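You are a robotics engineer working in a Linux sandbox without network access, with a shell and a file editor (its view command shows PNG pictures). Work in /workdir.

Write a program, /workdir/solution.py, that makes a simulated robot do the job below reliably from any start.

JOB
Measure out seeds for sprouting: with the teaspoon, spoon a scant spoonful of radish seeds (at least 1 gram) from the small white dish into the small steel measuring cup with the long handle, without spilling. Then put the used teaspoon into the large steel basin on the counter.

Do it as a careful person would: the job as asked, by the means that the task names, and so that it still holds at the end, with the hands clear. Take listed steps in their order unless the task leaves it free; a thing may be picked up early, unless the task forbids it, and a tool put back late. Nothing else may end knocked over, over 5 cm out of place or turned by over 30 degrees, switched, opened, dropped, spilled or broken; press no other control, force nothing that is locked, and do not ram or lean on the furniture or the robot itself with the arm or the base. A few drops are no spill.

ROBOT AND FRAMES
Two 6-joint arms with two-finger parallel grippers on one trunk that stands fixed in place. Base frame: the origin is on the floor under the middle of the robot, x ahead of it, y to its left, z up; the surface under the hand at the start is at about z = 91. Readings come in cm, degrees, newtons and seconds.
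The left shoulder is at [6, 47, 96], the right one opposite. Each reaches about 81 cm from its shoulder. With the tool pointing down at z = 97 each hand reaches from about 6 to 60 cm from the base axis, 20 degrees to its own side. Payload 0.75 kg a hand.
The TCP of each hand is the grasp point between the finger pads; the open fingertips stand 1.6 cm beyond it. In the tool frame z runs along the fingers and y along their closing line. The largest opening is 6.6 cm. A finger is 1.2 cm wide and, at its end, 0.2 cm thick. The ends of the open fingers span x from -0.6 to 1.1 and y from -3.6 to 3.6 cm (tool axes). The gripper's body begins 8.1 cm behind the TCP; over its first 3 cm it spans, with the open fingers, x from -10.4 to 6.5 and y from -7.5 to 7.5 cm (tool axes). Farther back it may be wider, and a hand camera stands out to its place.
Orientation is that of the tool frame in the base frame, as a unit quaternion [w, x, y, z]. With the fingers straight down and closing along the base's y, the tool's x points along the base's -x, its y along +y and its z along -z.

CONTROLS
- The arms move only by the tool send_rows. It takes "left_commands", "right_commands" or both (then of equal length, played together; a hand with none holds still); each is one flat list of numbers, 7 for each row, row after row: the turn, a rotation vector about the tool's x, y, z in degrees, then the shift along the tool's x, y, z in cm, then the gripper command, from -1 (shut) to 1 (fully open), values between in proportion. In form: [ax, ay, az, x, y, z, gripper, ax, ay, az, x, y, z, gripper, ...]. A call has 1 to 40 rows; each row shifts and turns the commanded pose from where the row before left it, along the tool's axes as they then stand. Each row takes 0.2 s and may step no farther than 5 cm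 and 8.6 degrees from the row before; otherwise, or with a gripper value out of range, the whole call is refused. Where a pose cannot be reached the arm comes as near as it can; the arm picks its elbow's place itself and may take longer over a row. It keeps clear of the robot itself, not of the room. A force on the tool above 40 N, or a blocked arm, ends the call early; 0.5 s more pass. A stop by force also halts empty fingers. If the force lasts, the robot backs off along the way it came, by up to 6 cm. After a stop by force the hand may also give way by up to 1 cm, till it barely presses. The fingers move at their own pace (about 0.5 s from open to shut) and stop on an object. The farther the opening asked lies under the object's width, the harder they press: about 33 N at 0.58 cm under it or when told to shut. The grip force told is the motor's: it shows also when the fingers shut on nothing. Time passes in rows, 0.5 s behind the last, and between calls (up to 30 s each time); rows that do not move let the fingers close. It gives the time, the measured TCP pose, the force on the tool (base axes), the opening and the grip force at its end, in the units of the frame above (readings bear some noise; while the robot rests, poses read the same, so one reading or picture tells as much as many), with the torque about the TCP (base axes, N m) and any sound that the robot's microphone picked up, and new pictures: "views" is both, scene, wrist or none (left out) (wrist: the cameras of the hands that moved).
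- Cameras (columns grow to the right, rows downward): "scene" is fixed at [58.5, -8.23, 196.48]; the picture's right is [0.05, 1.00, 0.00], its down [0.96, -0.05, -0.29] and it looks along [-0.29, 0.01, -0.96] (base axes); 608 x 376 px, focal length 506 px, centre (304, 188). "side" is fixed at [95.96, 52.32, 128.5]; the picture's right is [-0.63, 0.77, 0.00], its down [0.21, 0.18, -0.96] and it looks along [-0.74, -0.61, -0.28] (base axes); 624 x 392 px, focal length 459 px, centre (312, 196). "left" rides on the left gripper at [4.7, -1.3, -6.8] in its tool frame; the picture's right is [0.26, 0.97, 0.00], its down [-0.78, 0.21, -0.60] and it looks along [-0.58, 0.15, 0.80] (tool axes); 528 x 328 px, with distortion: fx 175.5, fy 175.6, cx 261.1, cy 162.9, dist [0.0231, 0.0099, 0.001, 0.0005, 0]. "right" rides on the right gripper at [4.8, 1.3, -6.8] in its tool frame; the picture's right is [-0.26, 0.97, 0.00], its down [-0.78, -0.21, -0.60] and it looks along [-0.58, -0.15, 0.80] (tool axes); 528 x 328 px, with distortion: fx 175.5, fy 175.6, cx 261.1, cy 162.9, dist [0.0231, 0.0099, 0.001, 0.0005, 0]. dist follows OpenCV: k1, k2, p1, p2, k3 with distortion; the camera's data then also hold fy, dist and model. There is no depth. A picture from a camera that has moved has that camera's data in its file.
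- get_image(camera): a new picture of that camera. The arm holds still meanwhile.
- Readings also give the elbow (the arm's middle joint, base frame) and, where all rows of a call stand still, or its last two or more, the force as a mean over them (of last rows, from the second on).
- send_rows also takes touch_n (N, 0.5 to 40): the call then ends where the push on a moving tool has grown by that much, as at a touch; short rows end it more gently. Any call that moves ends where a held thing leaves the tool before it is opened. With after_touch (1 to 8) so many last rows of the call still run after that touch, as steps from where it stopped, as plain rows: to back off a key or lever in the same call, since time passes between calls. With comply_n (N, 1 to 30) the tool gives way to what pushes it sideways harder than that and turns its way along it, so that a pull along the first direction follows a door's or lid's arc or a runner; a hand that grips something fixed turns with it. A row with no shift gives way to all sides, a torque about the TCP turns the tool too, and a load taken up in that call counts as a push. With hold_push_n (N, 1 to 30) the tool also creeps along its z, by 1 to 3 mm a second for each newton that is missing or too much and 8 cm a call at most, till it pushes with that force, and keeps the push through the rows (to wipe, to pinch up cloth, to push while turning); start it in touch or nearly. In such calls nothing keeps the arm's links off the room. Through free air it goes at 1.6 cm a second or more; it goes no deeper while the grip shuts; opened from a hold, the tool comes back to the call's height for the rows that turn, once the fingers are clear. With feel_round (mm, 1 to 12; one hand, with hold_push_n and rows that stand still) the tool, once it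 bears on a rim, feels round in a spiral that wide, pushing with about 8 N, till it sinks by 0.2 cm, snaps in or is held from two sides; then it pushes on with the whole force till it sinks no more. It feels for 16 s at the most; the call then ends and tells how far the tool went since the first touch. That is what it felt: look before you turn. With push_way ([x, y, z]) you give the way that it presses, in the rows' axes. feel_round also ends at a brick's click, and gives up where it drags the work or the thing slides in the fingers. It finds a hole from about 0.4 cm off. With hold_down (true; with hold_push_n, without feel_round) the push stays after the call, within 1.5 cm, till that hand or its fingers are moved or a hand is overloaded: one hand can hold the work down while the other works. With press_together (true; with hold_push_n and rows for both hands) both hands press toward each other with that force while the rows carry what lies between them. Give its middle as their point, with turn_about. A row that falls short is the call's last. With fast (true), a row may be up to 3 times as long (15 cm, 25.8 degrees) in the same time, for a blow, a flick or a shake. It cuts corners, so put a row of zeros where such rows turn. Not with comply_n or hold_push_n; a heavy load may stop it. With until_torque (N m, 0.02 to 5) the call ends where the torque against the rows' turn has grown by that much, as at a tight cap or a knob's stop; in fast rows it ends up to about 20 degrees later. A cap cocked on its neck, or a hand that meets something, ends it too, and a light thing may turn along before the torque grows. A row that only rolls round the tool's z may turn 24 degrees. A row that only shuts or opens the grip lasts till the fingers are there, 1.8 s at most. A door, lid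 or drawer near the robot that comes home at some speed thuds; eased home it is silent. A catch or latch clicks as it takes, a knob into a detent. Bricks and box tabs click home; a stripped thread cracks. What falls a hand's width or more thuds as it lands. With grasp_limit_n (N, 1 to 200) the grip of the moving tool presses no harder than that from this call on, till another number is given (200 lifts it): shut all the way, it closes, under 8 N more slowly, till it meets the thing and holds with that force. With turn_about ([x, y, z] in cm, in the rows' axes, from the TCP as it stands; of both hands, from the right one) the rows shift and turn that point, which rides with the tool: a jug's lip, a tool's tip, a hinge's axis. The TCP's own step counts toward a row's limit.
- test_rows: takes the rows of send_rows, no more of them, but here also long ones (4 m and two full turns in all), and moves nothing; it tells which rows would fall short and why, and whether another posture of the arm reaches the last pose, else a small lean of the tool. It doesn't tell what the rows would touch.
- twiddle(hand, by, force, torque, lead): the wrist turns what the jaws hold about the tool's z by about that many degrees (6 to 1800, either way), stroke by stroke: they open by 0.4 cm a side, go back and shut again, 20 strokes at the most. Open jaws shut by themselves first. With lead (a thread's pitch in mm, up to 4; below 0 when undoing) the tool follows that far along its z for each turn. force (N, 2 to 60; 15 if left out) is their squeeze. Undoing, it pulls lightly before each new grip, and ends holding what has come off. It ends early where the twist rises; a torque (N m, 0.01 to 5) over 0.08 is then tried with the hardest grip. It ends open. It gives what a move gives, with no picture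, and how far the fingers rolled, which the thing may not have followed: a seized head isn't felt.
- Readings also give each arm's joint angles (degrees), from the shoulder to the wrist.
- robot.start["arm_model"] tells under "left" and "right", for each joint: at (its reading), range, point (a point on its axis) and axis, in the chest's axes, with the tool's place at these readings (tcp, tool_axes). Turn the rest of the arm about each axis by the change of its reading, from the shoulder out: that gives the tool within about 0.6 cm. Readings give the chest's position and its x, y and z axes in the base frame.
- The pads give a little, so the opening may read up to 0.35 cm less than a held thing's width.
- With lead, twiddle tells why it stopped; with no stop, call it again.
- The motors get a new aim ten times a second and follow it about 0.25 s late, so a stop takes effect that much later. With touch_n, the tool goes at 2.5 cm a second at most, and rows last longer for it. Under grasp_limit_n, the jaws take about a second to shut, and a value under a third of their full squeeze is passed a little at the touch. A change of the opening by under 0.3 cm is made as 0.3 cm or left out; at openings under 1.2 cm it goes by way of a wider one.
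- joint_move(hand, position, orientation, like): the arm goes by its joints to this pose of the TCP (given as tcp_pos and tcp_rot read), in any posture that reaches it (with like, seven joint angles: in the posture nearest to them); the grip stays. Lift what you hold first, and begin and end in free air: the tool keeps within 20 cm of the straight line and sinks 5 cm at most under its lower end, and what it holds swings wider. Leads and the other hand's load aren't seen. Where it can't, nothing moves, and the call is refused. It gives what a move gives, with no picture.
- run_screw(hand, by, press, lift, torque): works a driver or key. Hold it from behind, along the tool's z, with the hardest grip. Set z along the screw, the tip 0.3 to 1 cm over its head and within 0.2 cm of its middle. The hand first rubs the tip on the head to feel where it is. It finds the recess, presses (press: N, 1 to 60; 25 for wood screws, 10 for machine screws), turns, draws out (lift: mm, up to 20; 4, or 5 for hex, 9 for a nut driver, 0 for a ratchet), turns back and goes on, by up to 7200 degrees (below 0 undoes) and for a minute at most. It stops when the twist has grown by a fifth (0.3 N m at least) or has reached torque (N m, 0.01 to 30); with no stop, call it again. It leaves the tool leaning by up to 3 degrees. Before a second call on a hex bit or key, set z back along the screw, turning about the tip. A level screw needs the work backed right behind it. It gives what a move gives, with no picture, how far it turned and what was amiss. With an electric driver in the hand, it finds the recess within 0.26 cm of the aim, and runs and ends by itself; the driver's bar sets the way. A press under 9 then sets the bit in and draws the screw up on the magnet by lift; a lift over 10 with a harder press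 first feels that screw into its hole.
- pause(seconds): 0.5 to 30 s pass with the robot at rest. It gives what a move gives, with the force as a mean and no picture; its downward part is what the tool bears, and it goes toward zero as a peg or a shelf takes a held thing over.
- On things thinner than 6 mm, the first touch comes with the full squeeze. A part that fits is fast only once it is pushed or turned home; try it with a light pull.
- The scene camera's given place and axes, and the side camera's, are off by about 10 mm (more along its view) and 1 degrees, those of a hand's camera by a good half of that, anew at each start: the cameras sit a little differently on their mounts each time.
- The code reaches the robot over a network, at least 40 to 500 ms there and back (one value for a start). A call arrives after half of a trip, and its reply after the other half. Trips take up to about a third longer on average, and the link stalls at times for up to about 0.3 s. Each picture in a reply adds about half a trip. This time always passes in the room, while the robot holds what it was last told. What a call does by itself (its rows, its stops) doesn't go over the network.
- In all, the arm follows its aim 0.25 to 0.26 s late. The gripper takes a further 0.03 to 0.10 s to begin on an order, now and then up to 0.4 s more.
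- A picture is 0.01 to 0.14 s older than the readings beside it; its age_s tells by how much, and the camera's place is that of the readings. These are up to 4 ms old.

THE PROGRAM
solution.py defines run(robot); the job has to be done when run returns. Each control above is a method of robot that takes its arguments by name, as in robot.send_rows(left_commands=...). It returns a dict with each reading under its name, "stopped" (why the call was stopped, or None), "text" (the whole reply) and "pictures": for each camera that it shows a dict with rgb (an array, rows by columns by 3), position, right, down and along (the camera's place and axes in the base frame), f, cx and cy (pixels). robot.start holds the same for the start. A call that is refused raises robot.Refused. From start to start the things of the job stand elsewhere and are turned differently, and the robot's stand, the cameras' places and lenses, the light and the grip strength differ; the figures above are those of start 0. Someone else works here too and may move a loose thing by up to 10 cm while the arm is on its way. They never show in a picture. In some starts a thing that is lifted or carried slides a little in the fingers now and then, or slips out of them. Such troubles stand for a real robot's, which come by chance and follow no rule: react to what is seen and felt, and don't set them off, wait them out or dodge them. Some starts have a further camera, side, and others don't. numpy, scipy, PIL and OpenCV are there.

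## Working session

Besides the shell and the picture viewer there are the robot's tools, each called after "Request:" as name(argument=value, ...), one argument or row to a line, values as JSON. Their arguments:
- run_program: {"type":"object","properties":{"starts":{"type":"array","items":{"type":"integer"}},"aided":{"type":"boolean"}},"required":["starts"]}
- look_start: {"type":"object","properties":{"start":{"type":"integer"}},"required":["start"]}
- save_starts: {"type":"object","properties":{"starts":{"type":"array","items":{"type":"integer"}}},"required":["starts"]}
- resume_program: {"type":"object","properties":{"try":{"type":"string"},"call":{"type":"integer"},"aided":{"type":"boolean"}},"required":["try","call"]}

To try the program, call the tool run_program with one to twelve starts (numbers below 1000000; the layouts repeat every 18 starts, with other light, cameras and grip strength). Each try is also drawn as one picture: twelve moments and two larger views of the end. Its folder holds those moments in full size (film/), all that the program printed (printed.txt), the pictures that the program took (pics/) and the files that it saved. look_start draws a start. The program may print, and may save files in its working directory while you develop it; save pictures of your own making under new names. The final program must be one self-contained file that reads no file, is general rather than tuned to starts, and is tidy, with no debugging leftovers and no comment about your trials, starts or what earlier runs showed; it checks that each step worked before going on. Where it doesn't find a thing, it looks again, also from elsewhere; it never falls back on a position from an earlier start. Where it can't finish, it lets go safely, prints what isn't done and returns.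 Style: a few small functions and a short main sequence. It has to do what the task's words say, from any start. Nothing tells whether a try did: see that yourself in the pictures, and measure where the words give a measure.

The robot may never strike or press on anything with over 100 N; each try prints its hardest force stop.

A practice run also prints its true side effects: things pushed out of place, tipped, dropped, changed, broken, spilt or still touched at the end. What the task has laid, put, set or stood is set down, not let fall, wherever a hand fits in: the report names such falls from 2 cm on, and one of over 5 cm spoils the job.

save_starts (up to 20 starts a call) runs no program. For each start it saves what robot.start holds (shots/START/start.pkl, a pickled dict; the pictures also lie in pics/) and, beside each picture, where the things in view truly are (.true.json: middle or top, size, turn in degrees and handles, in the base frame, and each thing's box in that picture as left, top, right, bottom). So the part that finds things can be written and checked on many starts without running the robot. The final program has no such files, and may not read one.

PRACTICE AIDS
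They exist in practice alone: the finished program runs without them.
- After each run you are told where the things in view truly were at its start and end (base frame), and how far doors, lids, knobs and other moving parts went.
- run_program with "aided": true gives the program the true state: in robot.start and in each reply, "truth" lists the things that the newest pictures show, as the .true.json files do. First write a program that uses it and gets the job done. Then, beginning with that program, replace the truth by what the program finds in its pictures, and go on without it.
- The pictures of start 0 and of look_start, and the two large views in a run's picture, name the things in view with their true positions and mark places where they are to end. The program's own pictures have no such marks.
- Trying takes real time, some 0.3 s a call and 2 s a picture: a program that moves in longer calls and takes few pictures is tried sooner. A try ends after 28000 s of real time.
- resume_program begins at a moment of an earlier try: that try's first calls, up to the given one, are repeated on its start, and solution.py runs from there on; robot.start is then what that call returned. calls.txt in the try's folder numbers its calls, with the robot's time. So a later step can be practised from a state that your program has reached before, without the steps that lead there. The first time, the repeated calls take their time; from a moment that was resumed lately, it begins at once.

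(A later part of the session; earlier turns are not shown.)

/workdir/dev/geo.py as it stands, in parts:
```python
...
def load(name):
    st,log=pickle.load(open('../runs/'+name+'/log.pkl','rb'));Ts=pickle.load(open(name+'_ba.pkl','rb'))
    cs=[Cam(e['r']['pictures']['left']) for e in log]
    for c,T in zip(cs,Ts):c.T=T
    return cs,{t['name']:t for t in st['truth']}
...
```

```bash
cd /workdir && cat src/c_arm.py
```

```text
# ---------------------------------------------------------------- the arms

UPPER_ARM, FOREARM, HAND, CRANK = 30.594, 30.0, 20.0, 11.31
JOINT_RANGE = np.array([[-120, -60, 26, -150, 12, -172], [120, 68, 165, 150, 124, 172]])
JOINT_PLAY = np.array([0.1, 1.0, 0.5, 0.12, 0.22, 0.15])
# How far off the joints' zeros, the camera's mount and the robot's stand are likely to be.
LIKELY_ERRORS = np.array([1.8, 0.7, 0.7, 2, 2, 2, 0.4, 0.4, 0.4, 0.5, 0.5, 0.5, 0.4, 0.4, 1, 2, 2, 0.6])
OPEN, AJAR, SHUT = 1.0, -0.1, -1.0


def forward(q):
    return (turn(Z, q[0]) @ turn(Y, q[1] + CRANK) @ shift(UPPER_ARM * Z) @ turn(Y, q[2] - CRANK) @ shift(FOREARM * Z)
            @ turn(Z, q[3]) @ turn(Y, q[4]) @ turn(Z, q[5]) @ shift(HAND * Z))


def backward(T):
    """Joint angles for a tool pose given from the shoulder; out of reach, the elbow comes out straight."""
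    wrist = apply(T, -HAND * Z)
    bend = np.arccos(np.clip((wrist @ wrist - UPPER_ARM ** 2 - FOREARM ** 2) / (2 * UPPER_ARM * FOREARM), -1, 1))
    lift = bearing([wrist[2], norm(wrist[:2])]) - bearing([UPPER_ARM + FOREARM * np.cos(bend), FOREARM * np.sin(bend)])
    R = turn(Y, -lift - np.degrees(bend)) @ turn(Z, -bearing(wrist)) @ T
    return np.array([bearing(wrist), lift - CRANK, np.degrees(bend) + CRANK,
                     bearing(R[:, 2]), bearing([R[2, 2], norm(R[:2, 2])]), bearing([-R[2, 0], R[2, 1]])])


def by_joints(stations):
    return [q for a, b in zip(stations, stations[1:])
            for q in np.linspace(a, b, int(max(abs(b - a) / [3, 3, 4, 5, 5, 7])) + 2)[1:]]


class Arm:
    """One arm, with what has been learnt of its errors. `hold` is the tool's pose in the frame of a held spoon."""

    def __init__(self, robot, side, counter):
        self.robot, self.side, self.counter = robot, side, counter
        self.sign = -1 if side == 'left' else 1
        self.shoulder = shift([6, -47 * self.sign, 96] - COUNTER)
        self.errors, self.calibrated, self.hold, self.grip = np.zeros(18), False, None, OPEN
        self.read(robot.start)
        self.aim, self.slack = self.q, np.zeros(6)
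        self.mount = inv(self.pose()) @ camera_pose(robot.get_image(camera=side)['pictures'][side])

    def read(self, reply):
        T = shift(reply[self.side + '_tcp_pos'] - COUNTER)
        T[:3, :3] = Rotation.from_quat(np.roll(reply[self.side + '_tcp_rot'], -1)).as_matrix()
        self.q, self.width = backward(inv(self.shoulder) @ T), reply[self.side + '_grip_width']

    def pose(self, q=None):
        return nudge(self.errors[12:]) @ self.shoulder @ forward((self.q if q is None else q) + self.errors[:6])

    def joints(self, pose):
        return backward(inv(nudge(self.errors[12:]) @ self.shoulder) @ pose) - self.errors[:6]

    def camera(self, q):
        return self.pose(q) @ self.mount @ nudge(self.errors[6:12])

    def heading(self, point):
        return bearing(point - self.shoulder[:3, 3])

    def clearance(self, pose, hold, entered=None):
        """The room left round the hand and its spoon. The spoon and fingertips may come close to a vessel they enter."""
        ends = FINGERTIPS if hold is None else np.vstack([FINGERTIPS, apply(inv(hold), SPOON_POINTS)])
        return min(self.counter.clearance(apply(pose, HAND_POINTS)), self.counter.clearance(apply(pose, ends), entered))

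    def ease(self, poses, hold=None, entered=None):
        """Up to 1 where the arm takes all poses with room to spare, below 0 at a joint's limit or an obstacle."""
        ease = 1
        for pose in poses:
            q = self.joints(pose)
            ease = min(ease, min(q - JOINT_RANGE[0]) / 14, min(JOINT_RANGE[1] - q) / 8)
            if ease < 0:
                break
            ease = min(ease, self.clearance(pose, hold, entered) / 1.5)
        return ease

    def play(self, path, **options):
        """Run through joint angles, taking up each joint's play where it changes direction."""
        rows = []
        for move in np.diff([self.q, *path], axis=0):
            slack = np.clip(self.slack + 8 * move, -1, 1)
            aim = self.aim + move + JOINT_PLAY * (slack - self.slack)
            poses = [forward(self.aim)] + between([forward(self.aim), forward(aim)], 4.8, 8.4)
            steps = [inv(A) @ B for A, B in zip(poses, poses[1:])]
            rows += [[*rotvec(step), *step[:3, 3], self.grip] for step in steps]
            self.aim, self.slack = aim, slack
        for part in np.array_split(rows, len(rows) // 40 + 1):
            reply = self.robot.send_rows(**{self.side + '_commands': part.ravel().tolist()}, **options)
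            self.read(reply)
            if reply['stopped'] or 'out of reach' in reply['text']:
                self.aim, self.slack = self.q, np.zeros(6)
                if 'touch_n' in options:
                    return
                raise Trouble(f'the {self.side} arm was stopped: {reply["stopped"] or "out of reach"}')

    def follow(self, poses, cm=1.0, degrees=4.0, **options):
        self.play([self.joints(pose) for pose in between([self.pose(), *poses], cm, degrees)], **options)

    def travel(self, pose):
        """Swing to a pose by the joints, raising the shoulder as much as it takes to pass over things."""
        goal, up = self.joints(pose), -np.eye(6)[1]
        room = min(3, self.clearance(self.pose(), self.hold) - 0.3, self.clearance(pose, self.hold) - 0.3)
        for first, last in sorted(product((0, 8, 16, 24), repeat=2), key=sum):
            path = by_joints([self.q, self.q + first * up, goal + last * up, goal])
            if all(self.clearance(self.pose(q), self.hold) > room for q in path):
                break
        self.play(path)

    def settle(self, pose):
        for _ in range(2):
            if norm((self.pose() - pose)[:3, 3]) > 0.15:
                self.follow([pose])

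    def touch_down(self, pose):
        """Sink toward a pose on a surface till the hand feels it; a second, firmer touch rules out mere friction."""
        self.follow([raised(pose, 1)], cm=0.6)
        for force in (6, 10):
            self.follow([raised(pose, -0.9)], cm=0.1, touch_n=force)
            note('touch', (self.pose() - pose)[:3, 3])

    def set_grip(self, grip):
        self.grip = grip
        self.play([self.q] * 3)

    def rest(self):
        self.travel(self.shoulder @ shift([24, 0, 18]) @ turn(Y, 165))

    def look(self):
        view = View(self.robot.get_image(camera=self.side)['pictures'][self.side])
        view.q = backward(inv(self.shoulder) @ view.place @ inv(self.mount))
        view.place = self.camera(view.q)
        for side in (1, -1):
            view.hide(apply(self.pose(view.q), finger_points(self.width, side)))
        return view

    def look_at(self, point, distance, spin=0, tilt=0, roll=0):
        """Aim the camera at a point from above, leaning out as far as the reach demands, and take a picture."""
        over = shift(point) @ turn(Z, self.heading(point)) @ turn(X, roll)
        sight = turn(Y, 21) @ shift(-self.mount[:3, 3] * [1, -1, 1])
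        poses = [over @ turn(Y, 180 - tilt - more) @ turn(Z, spin) @ shift(-(distance + back) * Z) @ sight
                 for back in (0, 4) for more in range(0, 50, 4)]
        self.travel(easiest(poses, lambda pose: self.ease([pose]), 'look from above'))
        return self.look()

    def calibrate(self, vessel):
        """Learn the arm's errors from how a vessel's rim appears from many sides."""
        if self.calibrated:
            return
        place = self.counter.place(vessel)
        views = [self.look_at(place + vessel.height * Z, distance + 1.4 * vessel.radius, spin, tilt, roll)
                 for distance, spin, tilt, roll in CALIBRATION_VIEWS]
        for _ in range(2):
            rims = [(view.q, rim[1]) for view in views if (rim := trace_rim(view, vessel, place))]

            def misfit(x):
                self.errors = x * LIKELY_ERRORS
                return np.hstack([x] + [rim_misfit(self.camera(q), rays, vessel, place) for q, rays in rims])

            fit = least_squares(misfit, self.errors / LIKELY_ERRORS)
            self.errors = fit.x * LIKELY_ERRORS
            for view in views:
                view.place = self.camera(view.q)
        self.calibrated = len(rims) >= 6 and fit.cost < 6 * len(rims)
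        note('calibrate', self.side, len(rims), fit.cost, self.errors, views=views, vessel=vessel, place=place)
        if not self.calibrated:
            self.errors = np.zeros(18)
            raise Trouble(f'the views of the {vessel.name} do not agree')


# Distance, spin, outward tilt and sideways roll of the camera.
CALIBRATION_VIEWS = [(11, -50, 0, -15), (20, -100, 0, 20), (12, -150, 30, 0), (11, -140, 0, -20), (12, -60, 30, -25),
                     (20, 0, 0, 0), (11, 70, 0, 20), (11, 145, 0, 15), (18, 135, 30, -10), (12, 50, 10, -25)]
```

```bash
cd /workdir && cat src/d_job.py
```

```text
# ---------------------------------------------------------------- the things on the counter

class Counter:
    """Where the things stand."""

    def __init__(self):
        self.poses, self.front = {}, None

    def place(self, thing):
        return self.poses[thing][:3, 3]

    def walls(self, entered):
        """Centre, inner radius, outer radius and height of all that stands in the way."""
        for thing, pose in self.poses.items():
            if thing not in (SPOON, entered):
                yield pose[:3, 3], 11 if thing is BASIN else -9, thing.radius + 0.3, thing.height + 0.2
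            if thing is CUP:
                yield from ((apply(pose, x * X), -9, 1.7, thing.height + 0.2) for x in (6, 8.5, 11))

    def clearance(self, points, entered=None):
        least = BACK_OF_WORK - points[:, 0].max()
        for centre, inner, outer, height in self.walls(entered):
            r = norm(points[:, :2] - centre[:2], axis=1)
            least = min(least, np.maximum(np.maximum(r - outer, inner - r), points[:, 2] - height).min())
        return least

    def survey(self, views):
        """Find every thing anew, going on to further views while one is missing."""
        found = {}

        def allowed(places):
            taken = [norm(places - pose[:3, 3], axis=-1) < thing.radius + 1 for thing, pose in found.items()]
            return ~np.any(taken + [abs(places[..., 0] - MIDDLE_OF_WORK[0]) > 25], axis=0)

        for view in views:
            for thing in [thing for thing in THINGS if thing not in found]:
                score, pose = match(view, thing, MIDDLE_OF_WORK, 30 if thing is SPOON else 42, allowed)
                note('survey', thing.name, score, pose[:2, 3], bearing(pose[:, 0]))
                if score > thing.least_score:
                    found[thing] = pose @ turn(Z, handle_bearing(view, pose[:3, 3]) if thing is CUP else 0)
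            self.poses.update(found)
            if len(found) == len(THINGS):
                self.front = front_edge(view, self.place(BASIN) + [-7, 15, 0])
                note('front', self.front, self.front - self.place(CUP)[0], view=view)
                return
        raise Trouble('cannot find the ' + ' or the '.join(thing.name for thing in THINGS if thing not in found))


def overviews(left, right):
    """The counter from the fixed camera, then from each hand."""
    for arm in (left, right):
        arm.rest()
    yield View(left.robot.get_image(camera='scene')['pictures']['scene'])
    for arm, aside in ((left, 0), (left, 20), (right, -20)):
        view = arm.look_at(MIDDLE_OF_WORK + aside * Y, 35)
        arm.rest()
        yield view


def locate(arm, vessel):
    """Look closely at a vessel and correct its place."""
    view = arm.look_at(arm.counter.place(vessel) + vessel.height * Z, 10 + 1.4 * vessel.radius)
    rim = trace_rim(view, vessel, arm.counter.place(vessel))
    note('locate', vessel.name, rim and rim[0] - arm.counter.place(vessel), views=[view], vessel=vessel, place=arm.counter.place(vessel))
    if not rim:
        raise Trouble(f'the {vessel.name} is not where it was')
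    arm.counter.poses[vessel][:3, 3] = rim[0]
    return view


# ---------------------------------------------------------------- handling the spoon

def grasp(x, lean, yaw=0, roll=0):
    """The tool's pose in the spoon's frame: fingertips on the counter at x, leaning so far toward the bowl."""
    height = 0.9 * abs(np.sin(np.radians(lean)))
    return shift([x, 0, height]) @ turn(Z, yaw) @ turn(X, roll) @ turn(Y, 180 - lean) @ shift(-1.6 * Z)


SCOOPING_HOLDS = [grasp(-3.5, lean) for lean in (40, 35, 44, 30, 25)]
CARRYING_HOLDS = [grasp(-2.5, lean, yaw) for lean in (0, 10, -10, 20, -20, 30, -30) for yaw in (0, 180)]


def ease_of_grasp(arm, spoon, hold):
    return arm.ease([spoon @ hold, raised(spoon @ hold, HOVER)])


def pick_up(arm, hold):
    spoon = arm.counter.poses[SPOON]
    arm.grip = OPEN
    view = arm.look_at(spoon[:3, 3], 19, spin=np.clip(arm.joints(spoon @ hold)[5], -120, 120))
    score, spoon = fit_spoon(view, match(view, SPOON, spoon[:3, 3], 3)[1], ON_COUNTER)
    note('spoon', score, spoon[:2, 3], bearing(spoon[:, 0]), view=view, spoon=spoon)
    if score < 0.4 or ease_of_grasp(arm, spoon, hold) < -0.2:
        raise Trouble('the teaspoon is not where it was')
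    arm.grip = AJAR
    arm.travel(raised(spoon @ hold, HOVER))
    arm.settle(raised(spoon @ hold, HOVER))
    view = arm.look()
    score, again = fit_spoon(view, spoon, ON_COUNTER / 2)
    note('hover', score, (inv(spoon) @ again)[:2, 3], bearing((inv(spoon) @ again)[:, 0]), view=view, spoon=again)
    if score < 0.25:
        raise Trouble('the teaspoon is not where it was')
    arm.touch_down(spoon @ hold)
    arm.set_grip(SHUT)
    measured = inv(spoon) @ arm.pose()
    note('grasped', arm.width, (measured - hold)[:3, 3], rotvec(measured @ inv(hold)), arm=arm)
    arm.hold = shift((measured - hold)[:3, 3] * [1, 0, 1]) @ hold @ turn(Y, rotvec(inv(hold) @ measured)[1])
    arm.follow([raised(arm.pose(), HOVER)])
    note('lifted', arm.width, arm=arm)


def set_down(arm, spoon):
    arm.travel(raised(spoon @ arm.hold, HOVER))
    arm.touch_down(spoon @ arm.hold)
    note('down', arm.width, (arm.pose() - spoon @ arm.hold)[:3, 3], arm=arm)
    arm.hold, arm.counter.poses[SPOON] = None, spoon
    arm.set_grip(AJAR)
    arm.follow([raised(arm.pose(), HOVER)])


def free_spots(counter):
    """Poses in which the spoon can lie on the counter, well clear of its front edge and of the other things."""
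    for x, y, yaw in product(counter.front + np.arange(4, 22, 2), range(-14, 24, 2), range(-180, 180, 15)):
        spoon = shift([x, y]) @ turn(Z, yaw)
        points = apply(spoon, SPOON_POINTS)
        if points[:, 0].min() > counter.front + 2 and counter.clearance(points) > 2 \
                and norm(spoon[:3, 3] - counter.place(BASIN)) > BASIN.radius:
            yield spoon


def take_spoon(arm, holds, helper):
    """Get the spoon into this hand by one of the holds; the helper first lays it out for that if need be."""
    def ease(arm, spoon, holds):
        return max(ease_of_grasp(arm, spoon, hold) for hold in holds)

    def pick(arm, holds):
        pick_up(arm, easiest(holds, lambda hold: ease_of_grasp(arm, poses[SPOON], hold), 'grasp the teaspoon'))

    poses = arm.counter.poses
    if helper.hold is None and ease(arm, poses[SPOON], holds) < 0.4:
        pick(helper, CARRYING_HOLDS)
    if helper.hold is not None:
        set_down(helper, easiest(free_spots(arm.counter),
                                 lambda spoon: min(ease(helper, spoon, [helper.hold]), ease(arm, spoon, holds)),
                                 'lay the teaspoon out'))
        if helper is not arm:
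            helper.rest()
    pick(arm, holds)


def stroke_ease(arm, hold, vessel, strokes):
    return max(arm.ease(path @ hold, hold, vessel) for path in spoon_paths(arm, vessel, strokes))


def best_holds(arm, holds, vessel, strokes):
    """Those of the holds with which the arm can best make one of the strokes."""
    eases = [stroke_ease(arm, hold, vessel, strokes) for hold in holds]
    return [hold for hold, ease in zip(holds, eases) if ease > max(eases) - 0.25]


def best_path(arm, vessel, strokes, rolls=(0,)):
    return easiest(spoon_paths(arm, vessel, strokes, rolls), lambda path: arm.ease(path @ arm.hold, arm.hold, vessel),
                   f'reach into the {vessel.name}')


def spoon_paths(arm, vessel, strokes, rolls=(0,)):
    """Spoon poses for strokes given as (tip ahead of the vessel's centre, tip's height, pitch), from many sides."""
    place = arm.counter.place(vessel)
    return [[shift(place) @ turn(Z, arm.heading(place) + yaw) @ shift([ahead, 0, height]) @ turn(X, roll * (pitch > 20))
             @ turn(Y, pitch) @ shift(-TIP) for ahead, height, pitch in stroke]
            for roll in rolls for stroke in strokes for yaw in sorted(range(-180, 180, 10), key=abs)]


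# ---------------------------------------------------------------- the job

# The pitch is as flat as the dish's near rim, under the handle, lets it be.
SWEEP = [(-1, 0.45, 54), (0, 0.45, 46), (1, 0.45, 39), (2, 0.45, 34), (3.6, 0.45, 30)]
RISE = [(3.7, 1.5, 22.5), (3.8, 3, 11), (3.6, 4.5, 0), (3.2, 6, -4), (2.5, 7.8, -4)]
SCOOPS = [[(SWEEP[i][0], 6.5, SWEEP[i][2] - 15), *SWEEP[i:], *RISE] for i in range(3)]
POUR = [(1.8, 7.8, -4), (1.8, 5.8, 8), (1.2, 4, 32), (0.8, 3.2, 50), (0.8, 7, 30)]
SET_DOWNS = [[(ahead, 1.05 + HOVER, 0), (ahead, 1.05, 0)] for ahead in (7, 6.3, 7.7, 5.5, 8.5)]


def spoon_seeds(arm):
    """Move one spoonful from the dish to the cup."""
    locate(arm, DISH)
    scoop = best_path(arm, DISH, SCOOPS) @ arm.hold
    pour = best_path(arm, CUP, [POUR], (0, 15, -15, 30, -30)) @ arm.hold
    arm.travel(scoop[0])
    arm.settle(scoop[0])
    for pose in scoop[1:]:
        arm.follow([pose], cm=0.4, degrees=2)
        note('scoop', arm.width, apply(arm.pose() @ inv(arm.hold), TIP) - apply(pose @ inv(arm.hold), TIP))
    note('risen', arm=arm)
    arm.follow(pour[:1], cm=0.7, degrees=3)
    arm.settle(pour[0])
    for pose in pour[1:]:
        arm.follow([pose], cm=0.5, degrees=3)
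    note('poured', arm.width, arm=arm)


def measure_out_seeds(left, right):
    if not left.calibrated:
        left.calibrate(DISH)
    take_spoon(left, best_holds(left, SCOOPING_HOLDS, DISH, SCOOPS[1:2]), left)
    for _ in range(3):
        locate(left, CUP)
        spoon_seeds(left)
    locate(left, CUP)


def put_spoon_in_basin(left, right):
    holds = [hold for hold in CARRYING_HOLDS if stroke_ease(left, hold, BASIN, SET_DOWNS) > 0.7]
    arm = left if holds else right
    if not arm.calibrated:
        arm.calibrate(BASIN)
        arm.rest()
    take_spoon(arm, holds or best_holds(arm, CARRYING_HOLDS, BASIN, SET_DOWNS), left)
    locate(arm, BASIN)
    set_down(arm, best_path(arm, BASIN, SET_DOWNS)[-1])
    arm.rest()


def run(robot):
    counter = Counter()
    left, right = Arm(robot, 'left', counter), Arm(robot, 'right', counter)
    for step in (measure_out_seeds, put_spoon_in_basin):
        for _ in range(3):
            try:
                counter.survey(overviews(left, right))
                step(left, right)
                break
            except Trouble as trouble:
                print(f'Trouble: {trouble}.')
        else:
            print('not done')
            return
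```

```bash
cd /workdir && cat dev/build.py dev/hooks.py dev/x_setup.py dev/x_scoop.py dev/x_s2.py dev/load.py dev/t_plan.py
```

```text
import sys,re
src=''.join(open(f'/workdir/src/{n}.py').read() for n in ('a_geo','b_see','c_arm','d_job'))
if 'final' in sys.argv:
    src=re.sub(r'(?m)^ *note\(.*\n','',src)
else:
    src+=open('/workdir/dev/hooks.py').read()
    for f in sys.argv[1:]: src+='\n'+open(f'/workdir/dev/{f}').read()
open('/workdir/solution.py','w').write(src);print(src.count('\n'),'lines')


import pickle, traceback
np.set_printoptions(precision=2, suppress=True, linewidth=250)
DEV = dict(n=0, robot=None, log=[], t=0, out=open('notes.txt', 'w', buffering=1), F=0)
_View = View.__init__
def _vi(self, picture):
    _View(self, picture)
    self.picture, self.truth = picture, DEV.get('truth')
View.__init__ = _vi

def _draw(view, pts, name):
    im = cv2.resize(np.ascontiguousarray(view.picture['rgb'][..., ::-1]), None, fx=2, fy=2)
    for P, c in pts:
        for u in view.pixels(P): cv2.circle(im, tuple(np.rint(2 * u + .5).astype(int).tolist()), 1, c, -1)
    cv2.imwrite(f'v{DEV["n"]:03d}_{name}.jpg', im)

def _slim(v): return dict(picture=v.picture, place=v.place, q=getattr(v, 'q', None), mask=np.packbits(np.isnan(v.maps[0])), truth=v.truth)

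def note(tag, *a, views=(), vessel=None, place=None, view=None, spoon=None, arm=None):
    if tag == 'ease' and a[1] >= 1: return
    DEV['n'] += 1
    a = [round(float(x), 2) if isinstance(x, (float, np.floating)) else x for x in a]
    e = dict(tag=tag, a=a, n=DEV['n'], views=[_slim(v) for v in views], place=None if place is None else place.copy(), spoon=spoon, view=view and _slim(view))
    for i, v in enumerate(views):
        rim = trace_rim(v, vessel, place)
        _draw(v, [(place + vessel.height * Z + circle(30) * vessel.radius, (0, 255, 0))] + ([(apply(v.place, rim[1]), (0, 0, 255))] if rim else []), f'{tag}{i}')
    if view is not None:
        _draw(view, [(apply(spoon, spoon_outline(0)), (0, 255, 0))] if spoon is not None else [], tag)
    if arm is not None and DEV.get('more', True):
        v = arm.look()
        S = None if arm.hold is None else arm.pose() @ inv(arm.hold)
        _draw(v, [] if S is None else [(apply(S, spoon_outline(0)), (0, 255, 0))], tag)
        e.update(view=_slim(v), spoon=S, hold=arm.hold, pose=arm.pose())
        t = {t['name']: t for t in v.truth or []}.get('teaspoon')
        if t and S is not None: a += ['TRUE', t['centre'], t['yaw'], t.get('tilt'), 'EST', apply(S, [0, 0, .7]) + COUNTER, round(bearing(S[:, 0])), round(np.degrees(np.arccos(S[2, 2])))]
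    print(DEV['n'], DEV['t'], tag, *a, f'F{DEV["F"]:.0f}', file=DEV['out'])
    DEV['F'] = 0
    DEV['log'].append(e)

class _Spy:
    def __init__(self, robot): self.r = robot
    def __getattr__(self, k):
        f = getattr(self.r, k)
        if k not in ('send_rows', 'get_image', 'pause'): return f
        def g(**kw):
            r = f(**kw)
            DEV['t'], DEV['truth'] = r.get('time', DEV['t']), r.get('truth')
            for s in ('left', 'right'):
                if s + '_commands' in kw: DEV['F'] = max(DEV['F'], norm(r[s + '_contact_force']))
            if k == 'send_rows' and (r['stopped'] and 'was asked' not in r['stopped'] or 'sound' in r['text'] or 'short' in r['text']): print('TEXT', r['time'], [l for l in r['text'].split(chr(10)) if not l.startswith(('left', 'right', 'chest', 'time'))], file=DEV['out'])
            return r
        return g

_run = run
def run(robot):
    try: _run(_Spy(robot))
    except Exception: traceback.print_exc(file=DEV['out']); print(traceback.format_exc()[-400:])
    finally: pickle.dump(DEV['log'], open('log.pkl', 'wb'))
def true_poses(robot, counter):
    T = {}
    for c in ('side', 'scene'): T.update({t['name']: t for t in robot.get_image(camera=c)['truth']})
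    P = lambda n, k='centre': shift(T[n][k][:2]) @ turn(Z, T[n]['yaw'])
    for k, n in ((BASIN, 'steel basin'), (DISH, 'radish seed dish'), (CUP, 'measuring cup'), (SPOON, 'teaspoon')):
        if n in T: counter.poses[k] = P(n) @ shift(-4.35 * X * (k is CUP))

def shot(robot, tag, cam='scene'):
    DEV['n'] += 1
    cv2.imwrite(f's{DEV["n"]:03d}_{tag}_{cam}.png', robot.get_image(camera=cam)['pictures'][cam]['rgb'][..., ::-1])

def carry(arm, vessel, to, z=0, dyaw=0):
    c = arm.counter
    p = c.poses.pop(vessel)[:3, 3]
    opts = []
    for lean in (10, 20, 30):
        for yaw in sorted(range(-90, 91, 10), key=abs):
            for s in (1, -1):
                H = turn(Z, arm.heading(p) + yaw) @ shift([0, s * (vessel.radius - 0.2), vessel.height - 0.8]) @ turn(Y, 180 - lean)
                A, B = shift(p) @ H, shift([*to, z]) @ turn(Z, dyaw) @ H
                opts.append([raised(A, 5), A, raised(A, 11 if arm.side == 'right' else 3), raised(B, 9 if arm.side == 'right' else 3), B])
    path = easiest(opts, arm.ease, 'carry')
    arm.grip = AJAR
    arm.travel(path[0]); arm.settle(path[0]); arm.follow(path[1:2]); arm.set_grip(SHUT)
    arm.follow([path[2], path[3], raised(path[4], 1)]); arm.follow([path[4]]); arm.set_grip(AJAR); arm.follow([raised(path[4], 5)])
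    arm.rest(); true_poses(arm.robot, c)

def _run(robot):
    c = Counter(); L, R = Arm(robot, 'left', c), Arm(robot, 'right', c)
    true_poses(robot, c); c.front = 24
    L.calibrate(DISH); L.rest(); R.calibrate(BASIN); R.rest()
    take_spoon(R, CARRYING_HOLDS[:6], L)
    set_down(R, shift([33, -42]) @ turn(Z, 0)); R.rest()
    carry(L, CUP, (29, 6.5), dyaw=60); carry(R, CUP, (64, -36), 1.8, -60); R.grip = OPEN; R.look_at(np.array([58,-36,2.]), 22, spin=140); shot(robot, 'cup', 'right'); R.rest()
    carry(L, DISH, (29, 6.5)); carry(R, DISH, (50, -42))
    R.grip = OPEN; locate(R, DISH)
    take_spoon(R, SCOOPING_HOLDS[:1], R)
    shot(robot, 'ready')
    print(R.errors.round(3).tolist(), R.hold.round(4).tolist(), {k.name: v[:2, 3] for k, v in c.poses.items()})
def setup(robot):
    c = Counter(); R = Arm(robot, 'right', c); R.calibrated = True
    R.errors = np.array([-0.011, 0.289, -0.146, -1.946, 2.976, 0.124, -0.224, 0.073, 0.032, 0.394, -0.498, -0.683, -0.213, -0.057, 0.112, 0.505, 0.432, 0.016])
    c.poses = {BASIN: shift([44, -13]), SPOON: shift([33.7, -42.1]), CUP: shift([64.25, -35.95, 1.8]), DISH: shift([50, -41.9])}
    return c, R
def _run(robot):
    c, R = setup(robot); R.calibrated = False; R.calibrate(DISH)
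    take_spoon(R, SCOOPING_HOLDS[:1], R)
    print(R.errors.round(3).tolist(), R.hold.round(5).tolist())
def ready(robot):
    c, R = setup(robot); R.grip = SHUT
    R.errors = np.array([0.179, 0.375, -0.128, -2.113, 3.057, 1.225, 0.316, 0.257, 0.227, 0.366, -0.073, -1.222, -0.111, 0.212, 0.221, 0.77, 0.367, 0.236])
    R.hold = np.array([[-0.77282, 0.0, 0.63462, -4.52767], [0.0, 1.0, 0.0, 0.0], [-0.63462, 0.0, -0.77282, 2.08993], [0.0, 0.0, 0.0, 1.0]])
    return c, R
def P(c, vessel, yaw, stroke):
    return [shift(c.place(vessel)) @ turn(Z, yaw) @ shift([s[0], s[3] if len(s) > 3 else 0, s[1]]) @ turn(Y, s[2]) @ turn(X, s[4] if len(s) > 4 else 0) @ shift(-TIP) for s in stroke]
def tip(R, tag):
    t = {t['name']: t for t in R.robot.get_image(camera='right')['truth']}['teaspoon']; S = R.pose() @ inv(R.hold)
    print(tag, 'true low', round(t['foot_top_z'][0] - 91, 2), 'tilt', t['tilt'], 'err', np.array(t['centre']) - COUNTER - apply(S, [0, 0, .7]), 'est tip', apply(S, TIP) - R.counter.place(DISH), round(np.degrees(np.arccos(S[2, 2])), 1), file=DEV['out'])
def scoop(R, yaw, stroke, look=True):
    c = R.counter
    path = P(c, DISH, yaw, stroke) @ R.hold
    R.travel(path[0]); R.settle(path[0])
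    for p in path[1:]: R.follow([p], cm=0.4, degrees=2); tip(R, 's')
    pour = P(c, CUP, 11, POUR) @ R.hold
    R.follow([raised(path[-1], 2), pour[0]], cm=0.7, degrees=3); R.follow(pour[1:], cm=0.5, degrees=3)
    if look:
        R.travel(shift([56, -39, 19]) @ turn(Z, 10) @ turn(Y, 165) @ turn(Z, 60)); shot(R.robot, 'w', 'right')
def _run(robot):
    c, R = ready(robot)
    for yaw in (7, 60, -45): scoop(R, yaw, SCOOPS[0])
    R.travel(shift([50, -42, 15]) @ turn(Y, 180)); shot(robot, 'd', 'right')
import pickle,json,time,sys,glob
from mont import mont
exec(''.join(open(f'/workdir/src/{n}.py').read() for n in ('a_geo','b_see','c_arm','d_job')))
np.set_printoptions(precision=2,suppress=True,linewidth=200)
NOTES=[]
def note(tag,*a,**k): NOTES.append((tag,*a))
def unslim(d):
    v=View(d['picture']);v.place=d['place'];v.q=d['q'];v.picture=d['picture'];v.truth={t['name']:t for t in d['truth'] or []}
    v.maps[:,np.unpackbits(d['mask']).reshape(v.maps.shape[1:])>0]=np.nan
    return v
def truth(s):
    T={t['name']:t for t in json.load(open(f'/workdir/shots/{s}/pics/000_scene.true.json'))['things']}
    return {BASIN:shift(T['basin']['top'][:2]),DISH:shift(T['radish seed dish']['centre'][:2]),CUP:shift(T['measuring cup']['centre'][:2])@shift(-4.35*X),SPOON:shift(T['teaspoon']['centre'][:2])@turn(Z,T['teaspoon']['yaw'])}
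import load
from load import *
class Rb: start=pickle.load(open('../shots/0/start.pkl','rb'))
def desc(h): return f"({np.degrees(np.arcsin(h[0,2])):.0f}{'f' if h[1,1]<0 else ''},{np.degrees(np.arcsin(h[2,1])):.0f})"
def pick_up(arm,hold): arm.hold=hold; out.append(f'{arm.side[0]}pick{desc(hold)} {NOTES[-1][2]:.2f}')
def set_down(arm,S): arm.hold=None; arm.counter.poses[SPOON]=S; out.append(f'lay{S[:2,3].round()},{bearing(S[:,0]):.0f} {NOTES[-1][2]:.2f}')
load.pick_up,load.set_down=pick_up,set_down; Arm.rest=lambda s:None
rng=np.random.default_rng(0);N=int(sys.argv[2]);bad=0
for n in range(N):
    s=n%18
    c=Counter();c.poses=truth(s);edge=c.place(CUP)[0]-24;out=[]
    if N>18:
        while 1:
            c.poses=truth(s);k=[SPOON,DISH,CUP][rng.integers(3)];a=rng.uniform(0,7);d=rng.uniform(4,10)*np.array([np.cos(a),np.sin(a)])
            c.poses[k]=shift(d)@c.poses[k]@turn(Z,rng.uniform(-25,25))
            if c.place(SPOON)[0]>edge+3 and c.clearance(apply(c.poses[SPOON],SPOON_POINTS))>1 and norm(c.place(SPOON)-c.place(BASIN))>13 and norm(c.place(DISH)-c.place(CUP))>10 and norm(c.place(DISH)-c.place(BASIN))>19:break
        out.append(f'{k.name} {c.place(k)[:2].round()}')
    c.front=min(c.place(SPOON)[0],c.place(BASIN)[0]-9) if sys.argv[1]=='c' else edge+1.5;L,R=Arm(Rb,'left',c),Arm(Rb,'right',c);t0=time.time();ok=1
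    try:
        take_spoon(L,best_holds(L,SCOOPING_HOLDS,DISH,SCOOPS[1:2]),L)
        p=best_path(L,DISH,SCOOPS);out.append(f'scoop{len(p)},{bearing(p[-1][:,0]):.0f} {NOTES[-1][2]:.2f}')
        p2=best_path(L,CUP,[POUR],(0,15,-15,30,-30));out.append(f'pour{bearing(p2[0][:,0]):.0f},r{np.degrees(np.arcsin(p2[3][2,1])):.0f} {NOTES[-1][2]:.2f} carry {L.ease(between([p[-1],p2[0]],1,4)@L.hold,L.hold):.2f}')
        take_spoon(R,best_holds(R,CARRYING_HOLDS,BASIN,SET_DOWNS),L)
        p=best_path(R,BASIN,SET_DOWNS);out.append(f'basin {NOTES[-1][2]:.2f}')
    except Trouble as t: out.append(str(t).upper());ok=0;bad+=1
    if N==18 or not ok: print(s,' | '.join(out if N==18 else out[:2]+out[-1:]).replace(' 1.00',''))
print(bad,'of',N)
```

```bash
cd /workdir && cat runs/021_start1/notes.txt | head -50 && cat shots/0/pics/000_scene.true.json | python3 -c "
import json,sys
for t in json.load(sys.stdin)['things']: print(t)"
```

```text
s true low 0.2 tilt 53 err [0.28 0.07 0.06] est tip [-0.81 -0.13  0.57] 53.8
s true low 0.3 tilt 42 err [0.44 0.05 0.18] est tip [-0.19  0.29  0.22] 46.4
s true low 0.7 tilt 35 err [0.45 0.08 0.23] est tip [ 0.92 -0.01  0.53] 39.0
s true low 0.7 tilt 30 err [0.39 0.07 0.37] est tip [1.94 0.22 0.47] 34.0
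s true low 0.2 tilt 29 err [0.2  0.05 0.1 ] est tip [3.39 0.38 0.56] 30.0
s true low 0.2 tilt 26 err [ 0.13  0.03 -0.21] est tip [3.77 0.44 1.38] 22.6
s true low 1.6 tilt 16 err [ 0.14  0.01 -0.33] est tip [3.77 0.7  3.17] 10.8
s true low 3.0 tilt 6 err [ 0.13 -0.03 -0.29] est tip [3.52 0.38 4.65] 0.1
s true low 4.4 tilt 2 err [ 0.2  -0.03 -0.23] est tip [3.23 0.52 6.  ] 4.3
s true low 6.3 tilt 1 err [ 0.13 -0.02 -0.3 ] est tip [ 2.61 -0.    7.98] 4.3
s true low 1.4 tilt 46 err [0.35 0.63 0.44] est tip [-0.02 -0.76  0.77] 54.0
s true low 0.8 tilt 39 err [0.31 0.52 0.47] est tip [-0.16  0.15  0.12] 46.4
s true low 1.2 tilt 31 err [0.25 0.53 0.6 ] est tip [0.52 0.91 0.38] 38.7
s true low 1.5 tilt 26 err [0.27 0.47 0.71] est tip [0.92 1.86 0.58] 33.6
s true low 1.4 tilt 23 err [0.24 0.39 0.71] est tip [1.78 2.93 0.52] 30.2
s true low 1.7 tilt 18 err [0.1  0.24 0.4 ] est tip [1.77 3.5  1.41] 22.1
s true low 3.2 tilt 7 err [0.11 0.13 0.39] est tip [1.78 3.54 3.09] 10.5
s true low 3.9 tilt 3 err [0.02 0.16 0.53] est tip [1.81 3.34 4.55] 0.3
s true low 4.4 tilt 7 err [0.08 0.14 0.43] est tip [1.41 2.91 5.91] 4.0
s true low 6.2 tilt 7 err [-0.01  0.06  0.49] est tip [1.29 2.09 7.89] 4.4
s true low 0.6 tilt 51 err [ 0.32 -0.29  0.24] est tip [-0.45  0.9   0.52] 54.7
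s true low 0.4 tilt 42 err [ 0.26 -0.36  0.32] est tip [-0.07 -0.17  0.21] 46.0
s true low 0.7 tilt 35 err [ 0.28 -0.27  0.36] est tip [ 0.74 -0.69  0.52] 38.7
s true low 0.6 tilt 30 err [ 0.21 -0.25  0.34] est tip [ 1.46 -1.44  0.39] 34.1
s true low 0.5 tilt 29 err [ 0.18 -0.19  0.19] est tip [ 2.37 -2.39  0.66] 30.0
s true low 0.4 tilt 25 err [ 0.07 -0.15 -0.03] est tip [ 2.71 -2.71  1.34] 22.2
s true low 1.2 tilt 18 err [-0.05 -0.02 -0.5 ] est tip [ 2.85 -3.01  3.32] 10.1
s true low 2.4 tilt 9 err [ 0.09 -0.16 -0.48] est tip [ 2.63 -2.82  4.69] 0.5
s true low 3.6 tilt 5 err [ 0.01 -0.23 -0.5 ] est tip [ 2.1  -2.44  5.93] 4.0
s true low 5.5 tilt 5 err [ 0.09 -0.2  -0.57] est tip [ 1.76 -1.63  7.83] 4.2
{'name': 'teaspoon', 'centre': [30.3, 8.4, 91.7], 'size': [14.0, 3.4, 1.4], 'yaw': 60.0, 'tilt': 0, 'foot_top_z': [91.0, 92.4], 'handles': [[29.3, 6.7, 91.9]], 'box': [347, 176, 407, 207]}
{'name': 'radish seed dish', 'centre': [43.9, 13.3, 93.3], 'size': [9.0, 8.8, 4.6], 'yaw': -117.0, 'tilt': 0, 'foot_top_z': [91.0, 95.6], 'box': [386, 227, 432, 272]}
{'name': 'measuring cup', 'centre': [52.2, 28.0, 93.6], 'size': [16.5, 7.8, 5.2], 'yaw': 0.0, 'tilt': 0, 'foot_top_z': [91.0, 96.2], 'handles': [[57.1, 28.0, 96.0]], 'box': [461, 244, 507, 330]}
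{'name': 'basin', 'top': [44.4, -14.9, 91.4], 'size': [15.0, 15.0], 'yaw': 1.0}
{'name': 'kitchen scale tare button', 'centre': [56.8, -47.1, 92.9], 'handles': [[56.8, -47.1, 93.1]], 'moves': 'slides', 'axis': [0.0, 0.0, -1.0], 'now': -0.0, 'shut_open': [0.0, 0.2], 'box': [108, 327, 117, 336]}
{'name': 'steel basin', 'centre': [44.4, -14.9, 95.4], 'size': [26.3, 26.3, 8.9], 'yaw': 1.0, 'tilt': 0, 'foot_top_z': [91.0, 99.9], 'box': [200, 189, 338, 328]}
{'name': 'kitchen scale', 'centre': [65.0, -41.0, 91.9], 'size': [17.0, 22.0, 1.8], 'yaw': -86.0, 'tilt': 0, 'foot_top_z': [91.0, 92.8], 'box': [98, 312, 186, 376]}
{'name': 'seed cupboard drawer', 'centre': [47.8, -31.4, 78.0], 'handles': [[23.0, -31.4, 79.7]], 'moves': 'slides', 'axis': [-1.0, 0.0, 0.0], 'now': 0.0, 'shut_open': [0.0, 47.5]}
```

View /workdir/start0/pics/000_scene.png

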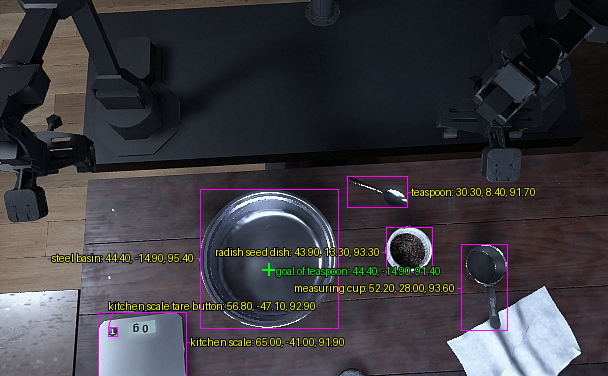

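```bash
cd /workdir && ls runs/021_start1 runs/021_start1/pics | head -80; cat dev/v_cup.py dev/v_dish.py dev/mont.py; python3 dev/mont.py pics/m.png 2 1.5 runs/021_start1/s0*.png
```

```text
runs/021_start1:
calls.txt
film
film.png
log.pkl
notes.txt
pics
printed.txt
s001_w_right.png
s002_w_right.png
s003_w_right.png
s004_d_right.png
solution.py

runs/021_start1/pics:
226_right.json
226_right.png
230_right.json
230_right.png
233_right.json
233_right.png
235_right.json
235_right.png
237_right.json
237_right.png
239_right.json
239_right.png
241_right.json
241_right.png
243_right.json
243_right.png
245_right.json
245_right.png
247_right.json
247_right.png
249_right.json
249_right.png
254_right.json
254_right.png
259_right.json
259_right.png
261_right.json
261_right.png
263_right.json
263_right.png
265_right.json
265_right.png
267_right.json
267_right.png
269_right.json
269_right.png
272_right.json
272_right.png
274_right.json
274_right.png
276_right.json
276_right.png
278_right.json
278_right.png
282_right.json
282_right.png
287_right.json
287_right.png
289_right.json
289_right.png
291_right.json
291_right.png
293_right.json
293_right.png
295_right.json
295_right.png
297_right.json
297_right.png
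299_right.json
299_right.png
301_right.json
301_right.png
303_right.json
303_right.png
305_right.json
from load import *
ims=[];lab=[]
for r in sys.argv[1:]:
  for f in sorted(glob.glob(f'../runs/{r}/log.pkl')):
    for e in pickle.load(open(f,'rb')):
        if e['tag']=='locate' and 'cup' in e['a'][0]:
            v=unslim(e['views'][0]);uv=v.pixels(grid(e['place']+e['a'][1]+0.3*Z,200,0.02)).astype('f4')
            o=cv2.remap(v.picture['rgb'][...,::-1],uv[...,0],uv[...,1],cv2.INTER_CUBIC).astype('f4')
            m=np.median(o[100:300,100:300]);ims.append(np.clip(o*110/m,0,255).astype('u1'));lab.append(f"{f.split('/')[2]} {m:.0f}")
mont(ims,'../pics/m.png',4,1,lab)
from load import *
ims=[];lab=[]
for r in sys.argv[1:]:
  for f in sorted(glob.glob(f'../runs/{r}/log.pkl')):
    for e in pickle.load(open(f,'rb')):
        if e['tag']=='locate' and 'dish' in e['a'][0]:
            v=unslim(e['views'][0]);uv=v.pixels(grid(e['place']+e['a'][1]+1.0*Z,200,0.02)).astype('f4')
            o=cv2.remap(v.picture['rgb'][...,::-1],uv[...,0],uv[...,1],cv2.INTER_CUBIC).astype('f4')
            m=np.median(o[100:300,100:300]);ims.append(np.clip(o*70/m,0,255).astype('u1'));lab.append(f"{f.split('/')[2]} {m:.0f}")
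mont(ims,'../pics/m.png',4,1,lab)
import sys,cv2,numpy as np,os
def mont(ims,out,cols=2,scale=1.0,labels=None):
    ims=[cv2.resize(i,None,fx=scale,fy=scale,interpolation=cv2.INTER_CUBIC if scale>1 else cv2.INTER_AREA) if scale!=1 else i.copy() for i in ims]
    ims=[i if i.ndim==3 else cv2.cvtColor(i,cv2.COLOR_GRAY2BGR) for i in ims]
    H=max(i.shape[0] for i in ims);W=max(i.shape[1] for i in ims)
    rows=-(-len(ims)//cols)
    M=np.zeros((rows*H,cols*W,3),np.uint8)
    for j,i in enumerate(ims):
        i=np.ascontiguousarray(i)
        if labels: cv2.putText(i,str(labels[j]),(3,12),0,0.45,(0,255,255),1)
        M[j//cols*H:j//cols*H+i.shape[0],j%cols*W:j%cols*W+i.shape[1]]=i
    cv2.imwrite(out,M)
if __name__=='__main__':
    out,cols,scale=sys.argv[1],int(sys.argv[2]),float(sys.argv[3])
    mont([cv2.imread(f) for f in sys.argv[4:]],out,cols,scale,[os.path.basename(f)[:-4] for f in sys.argv[4:]])
```

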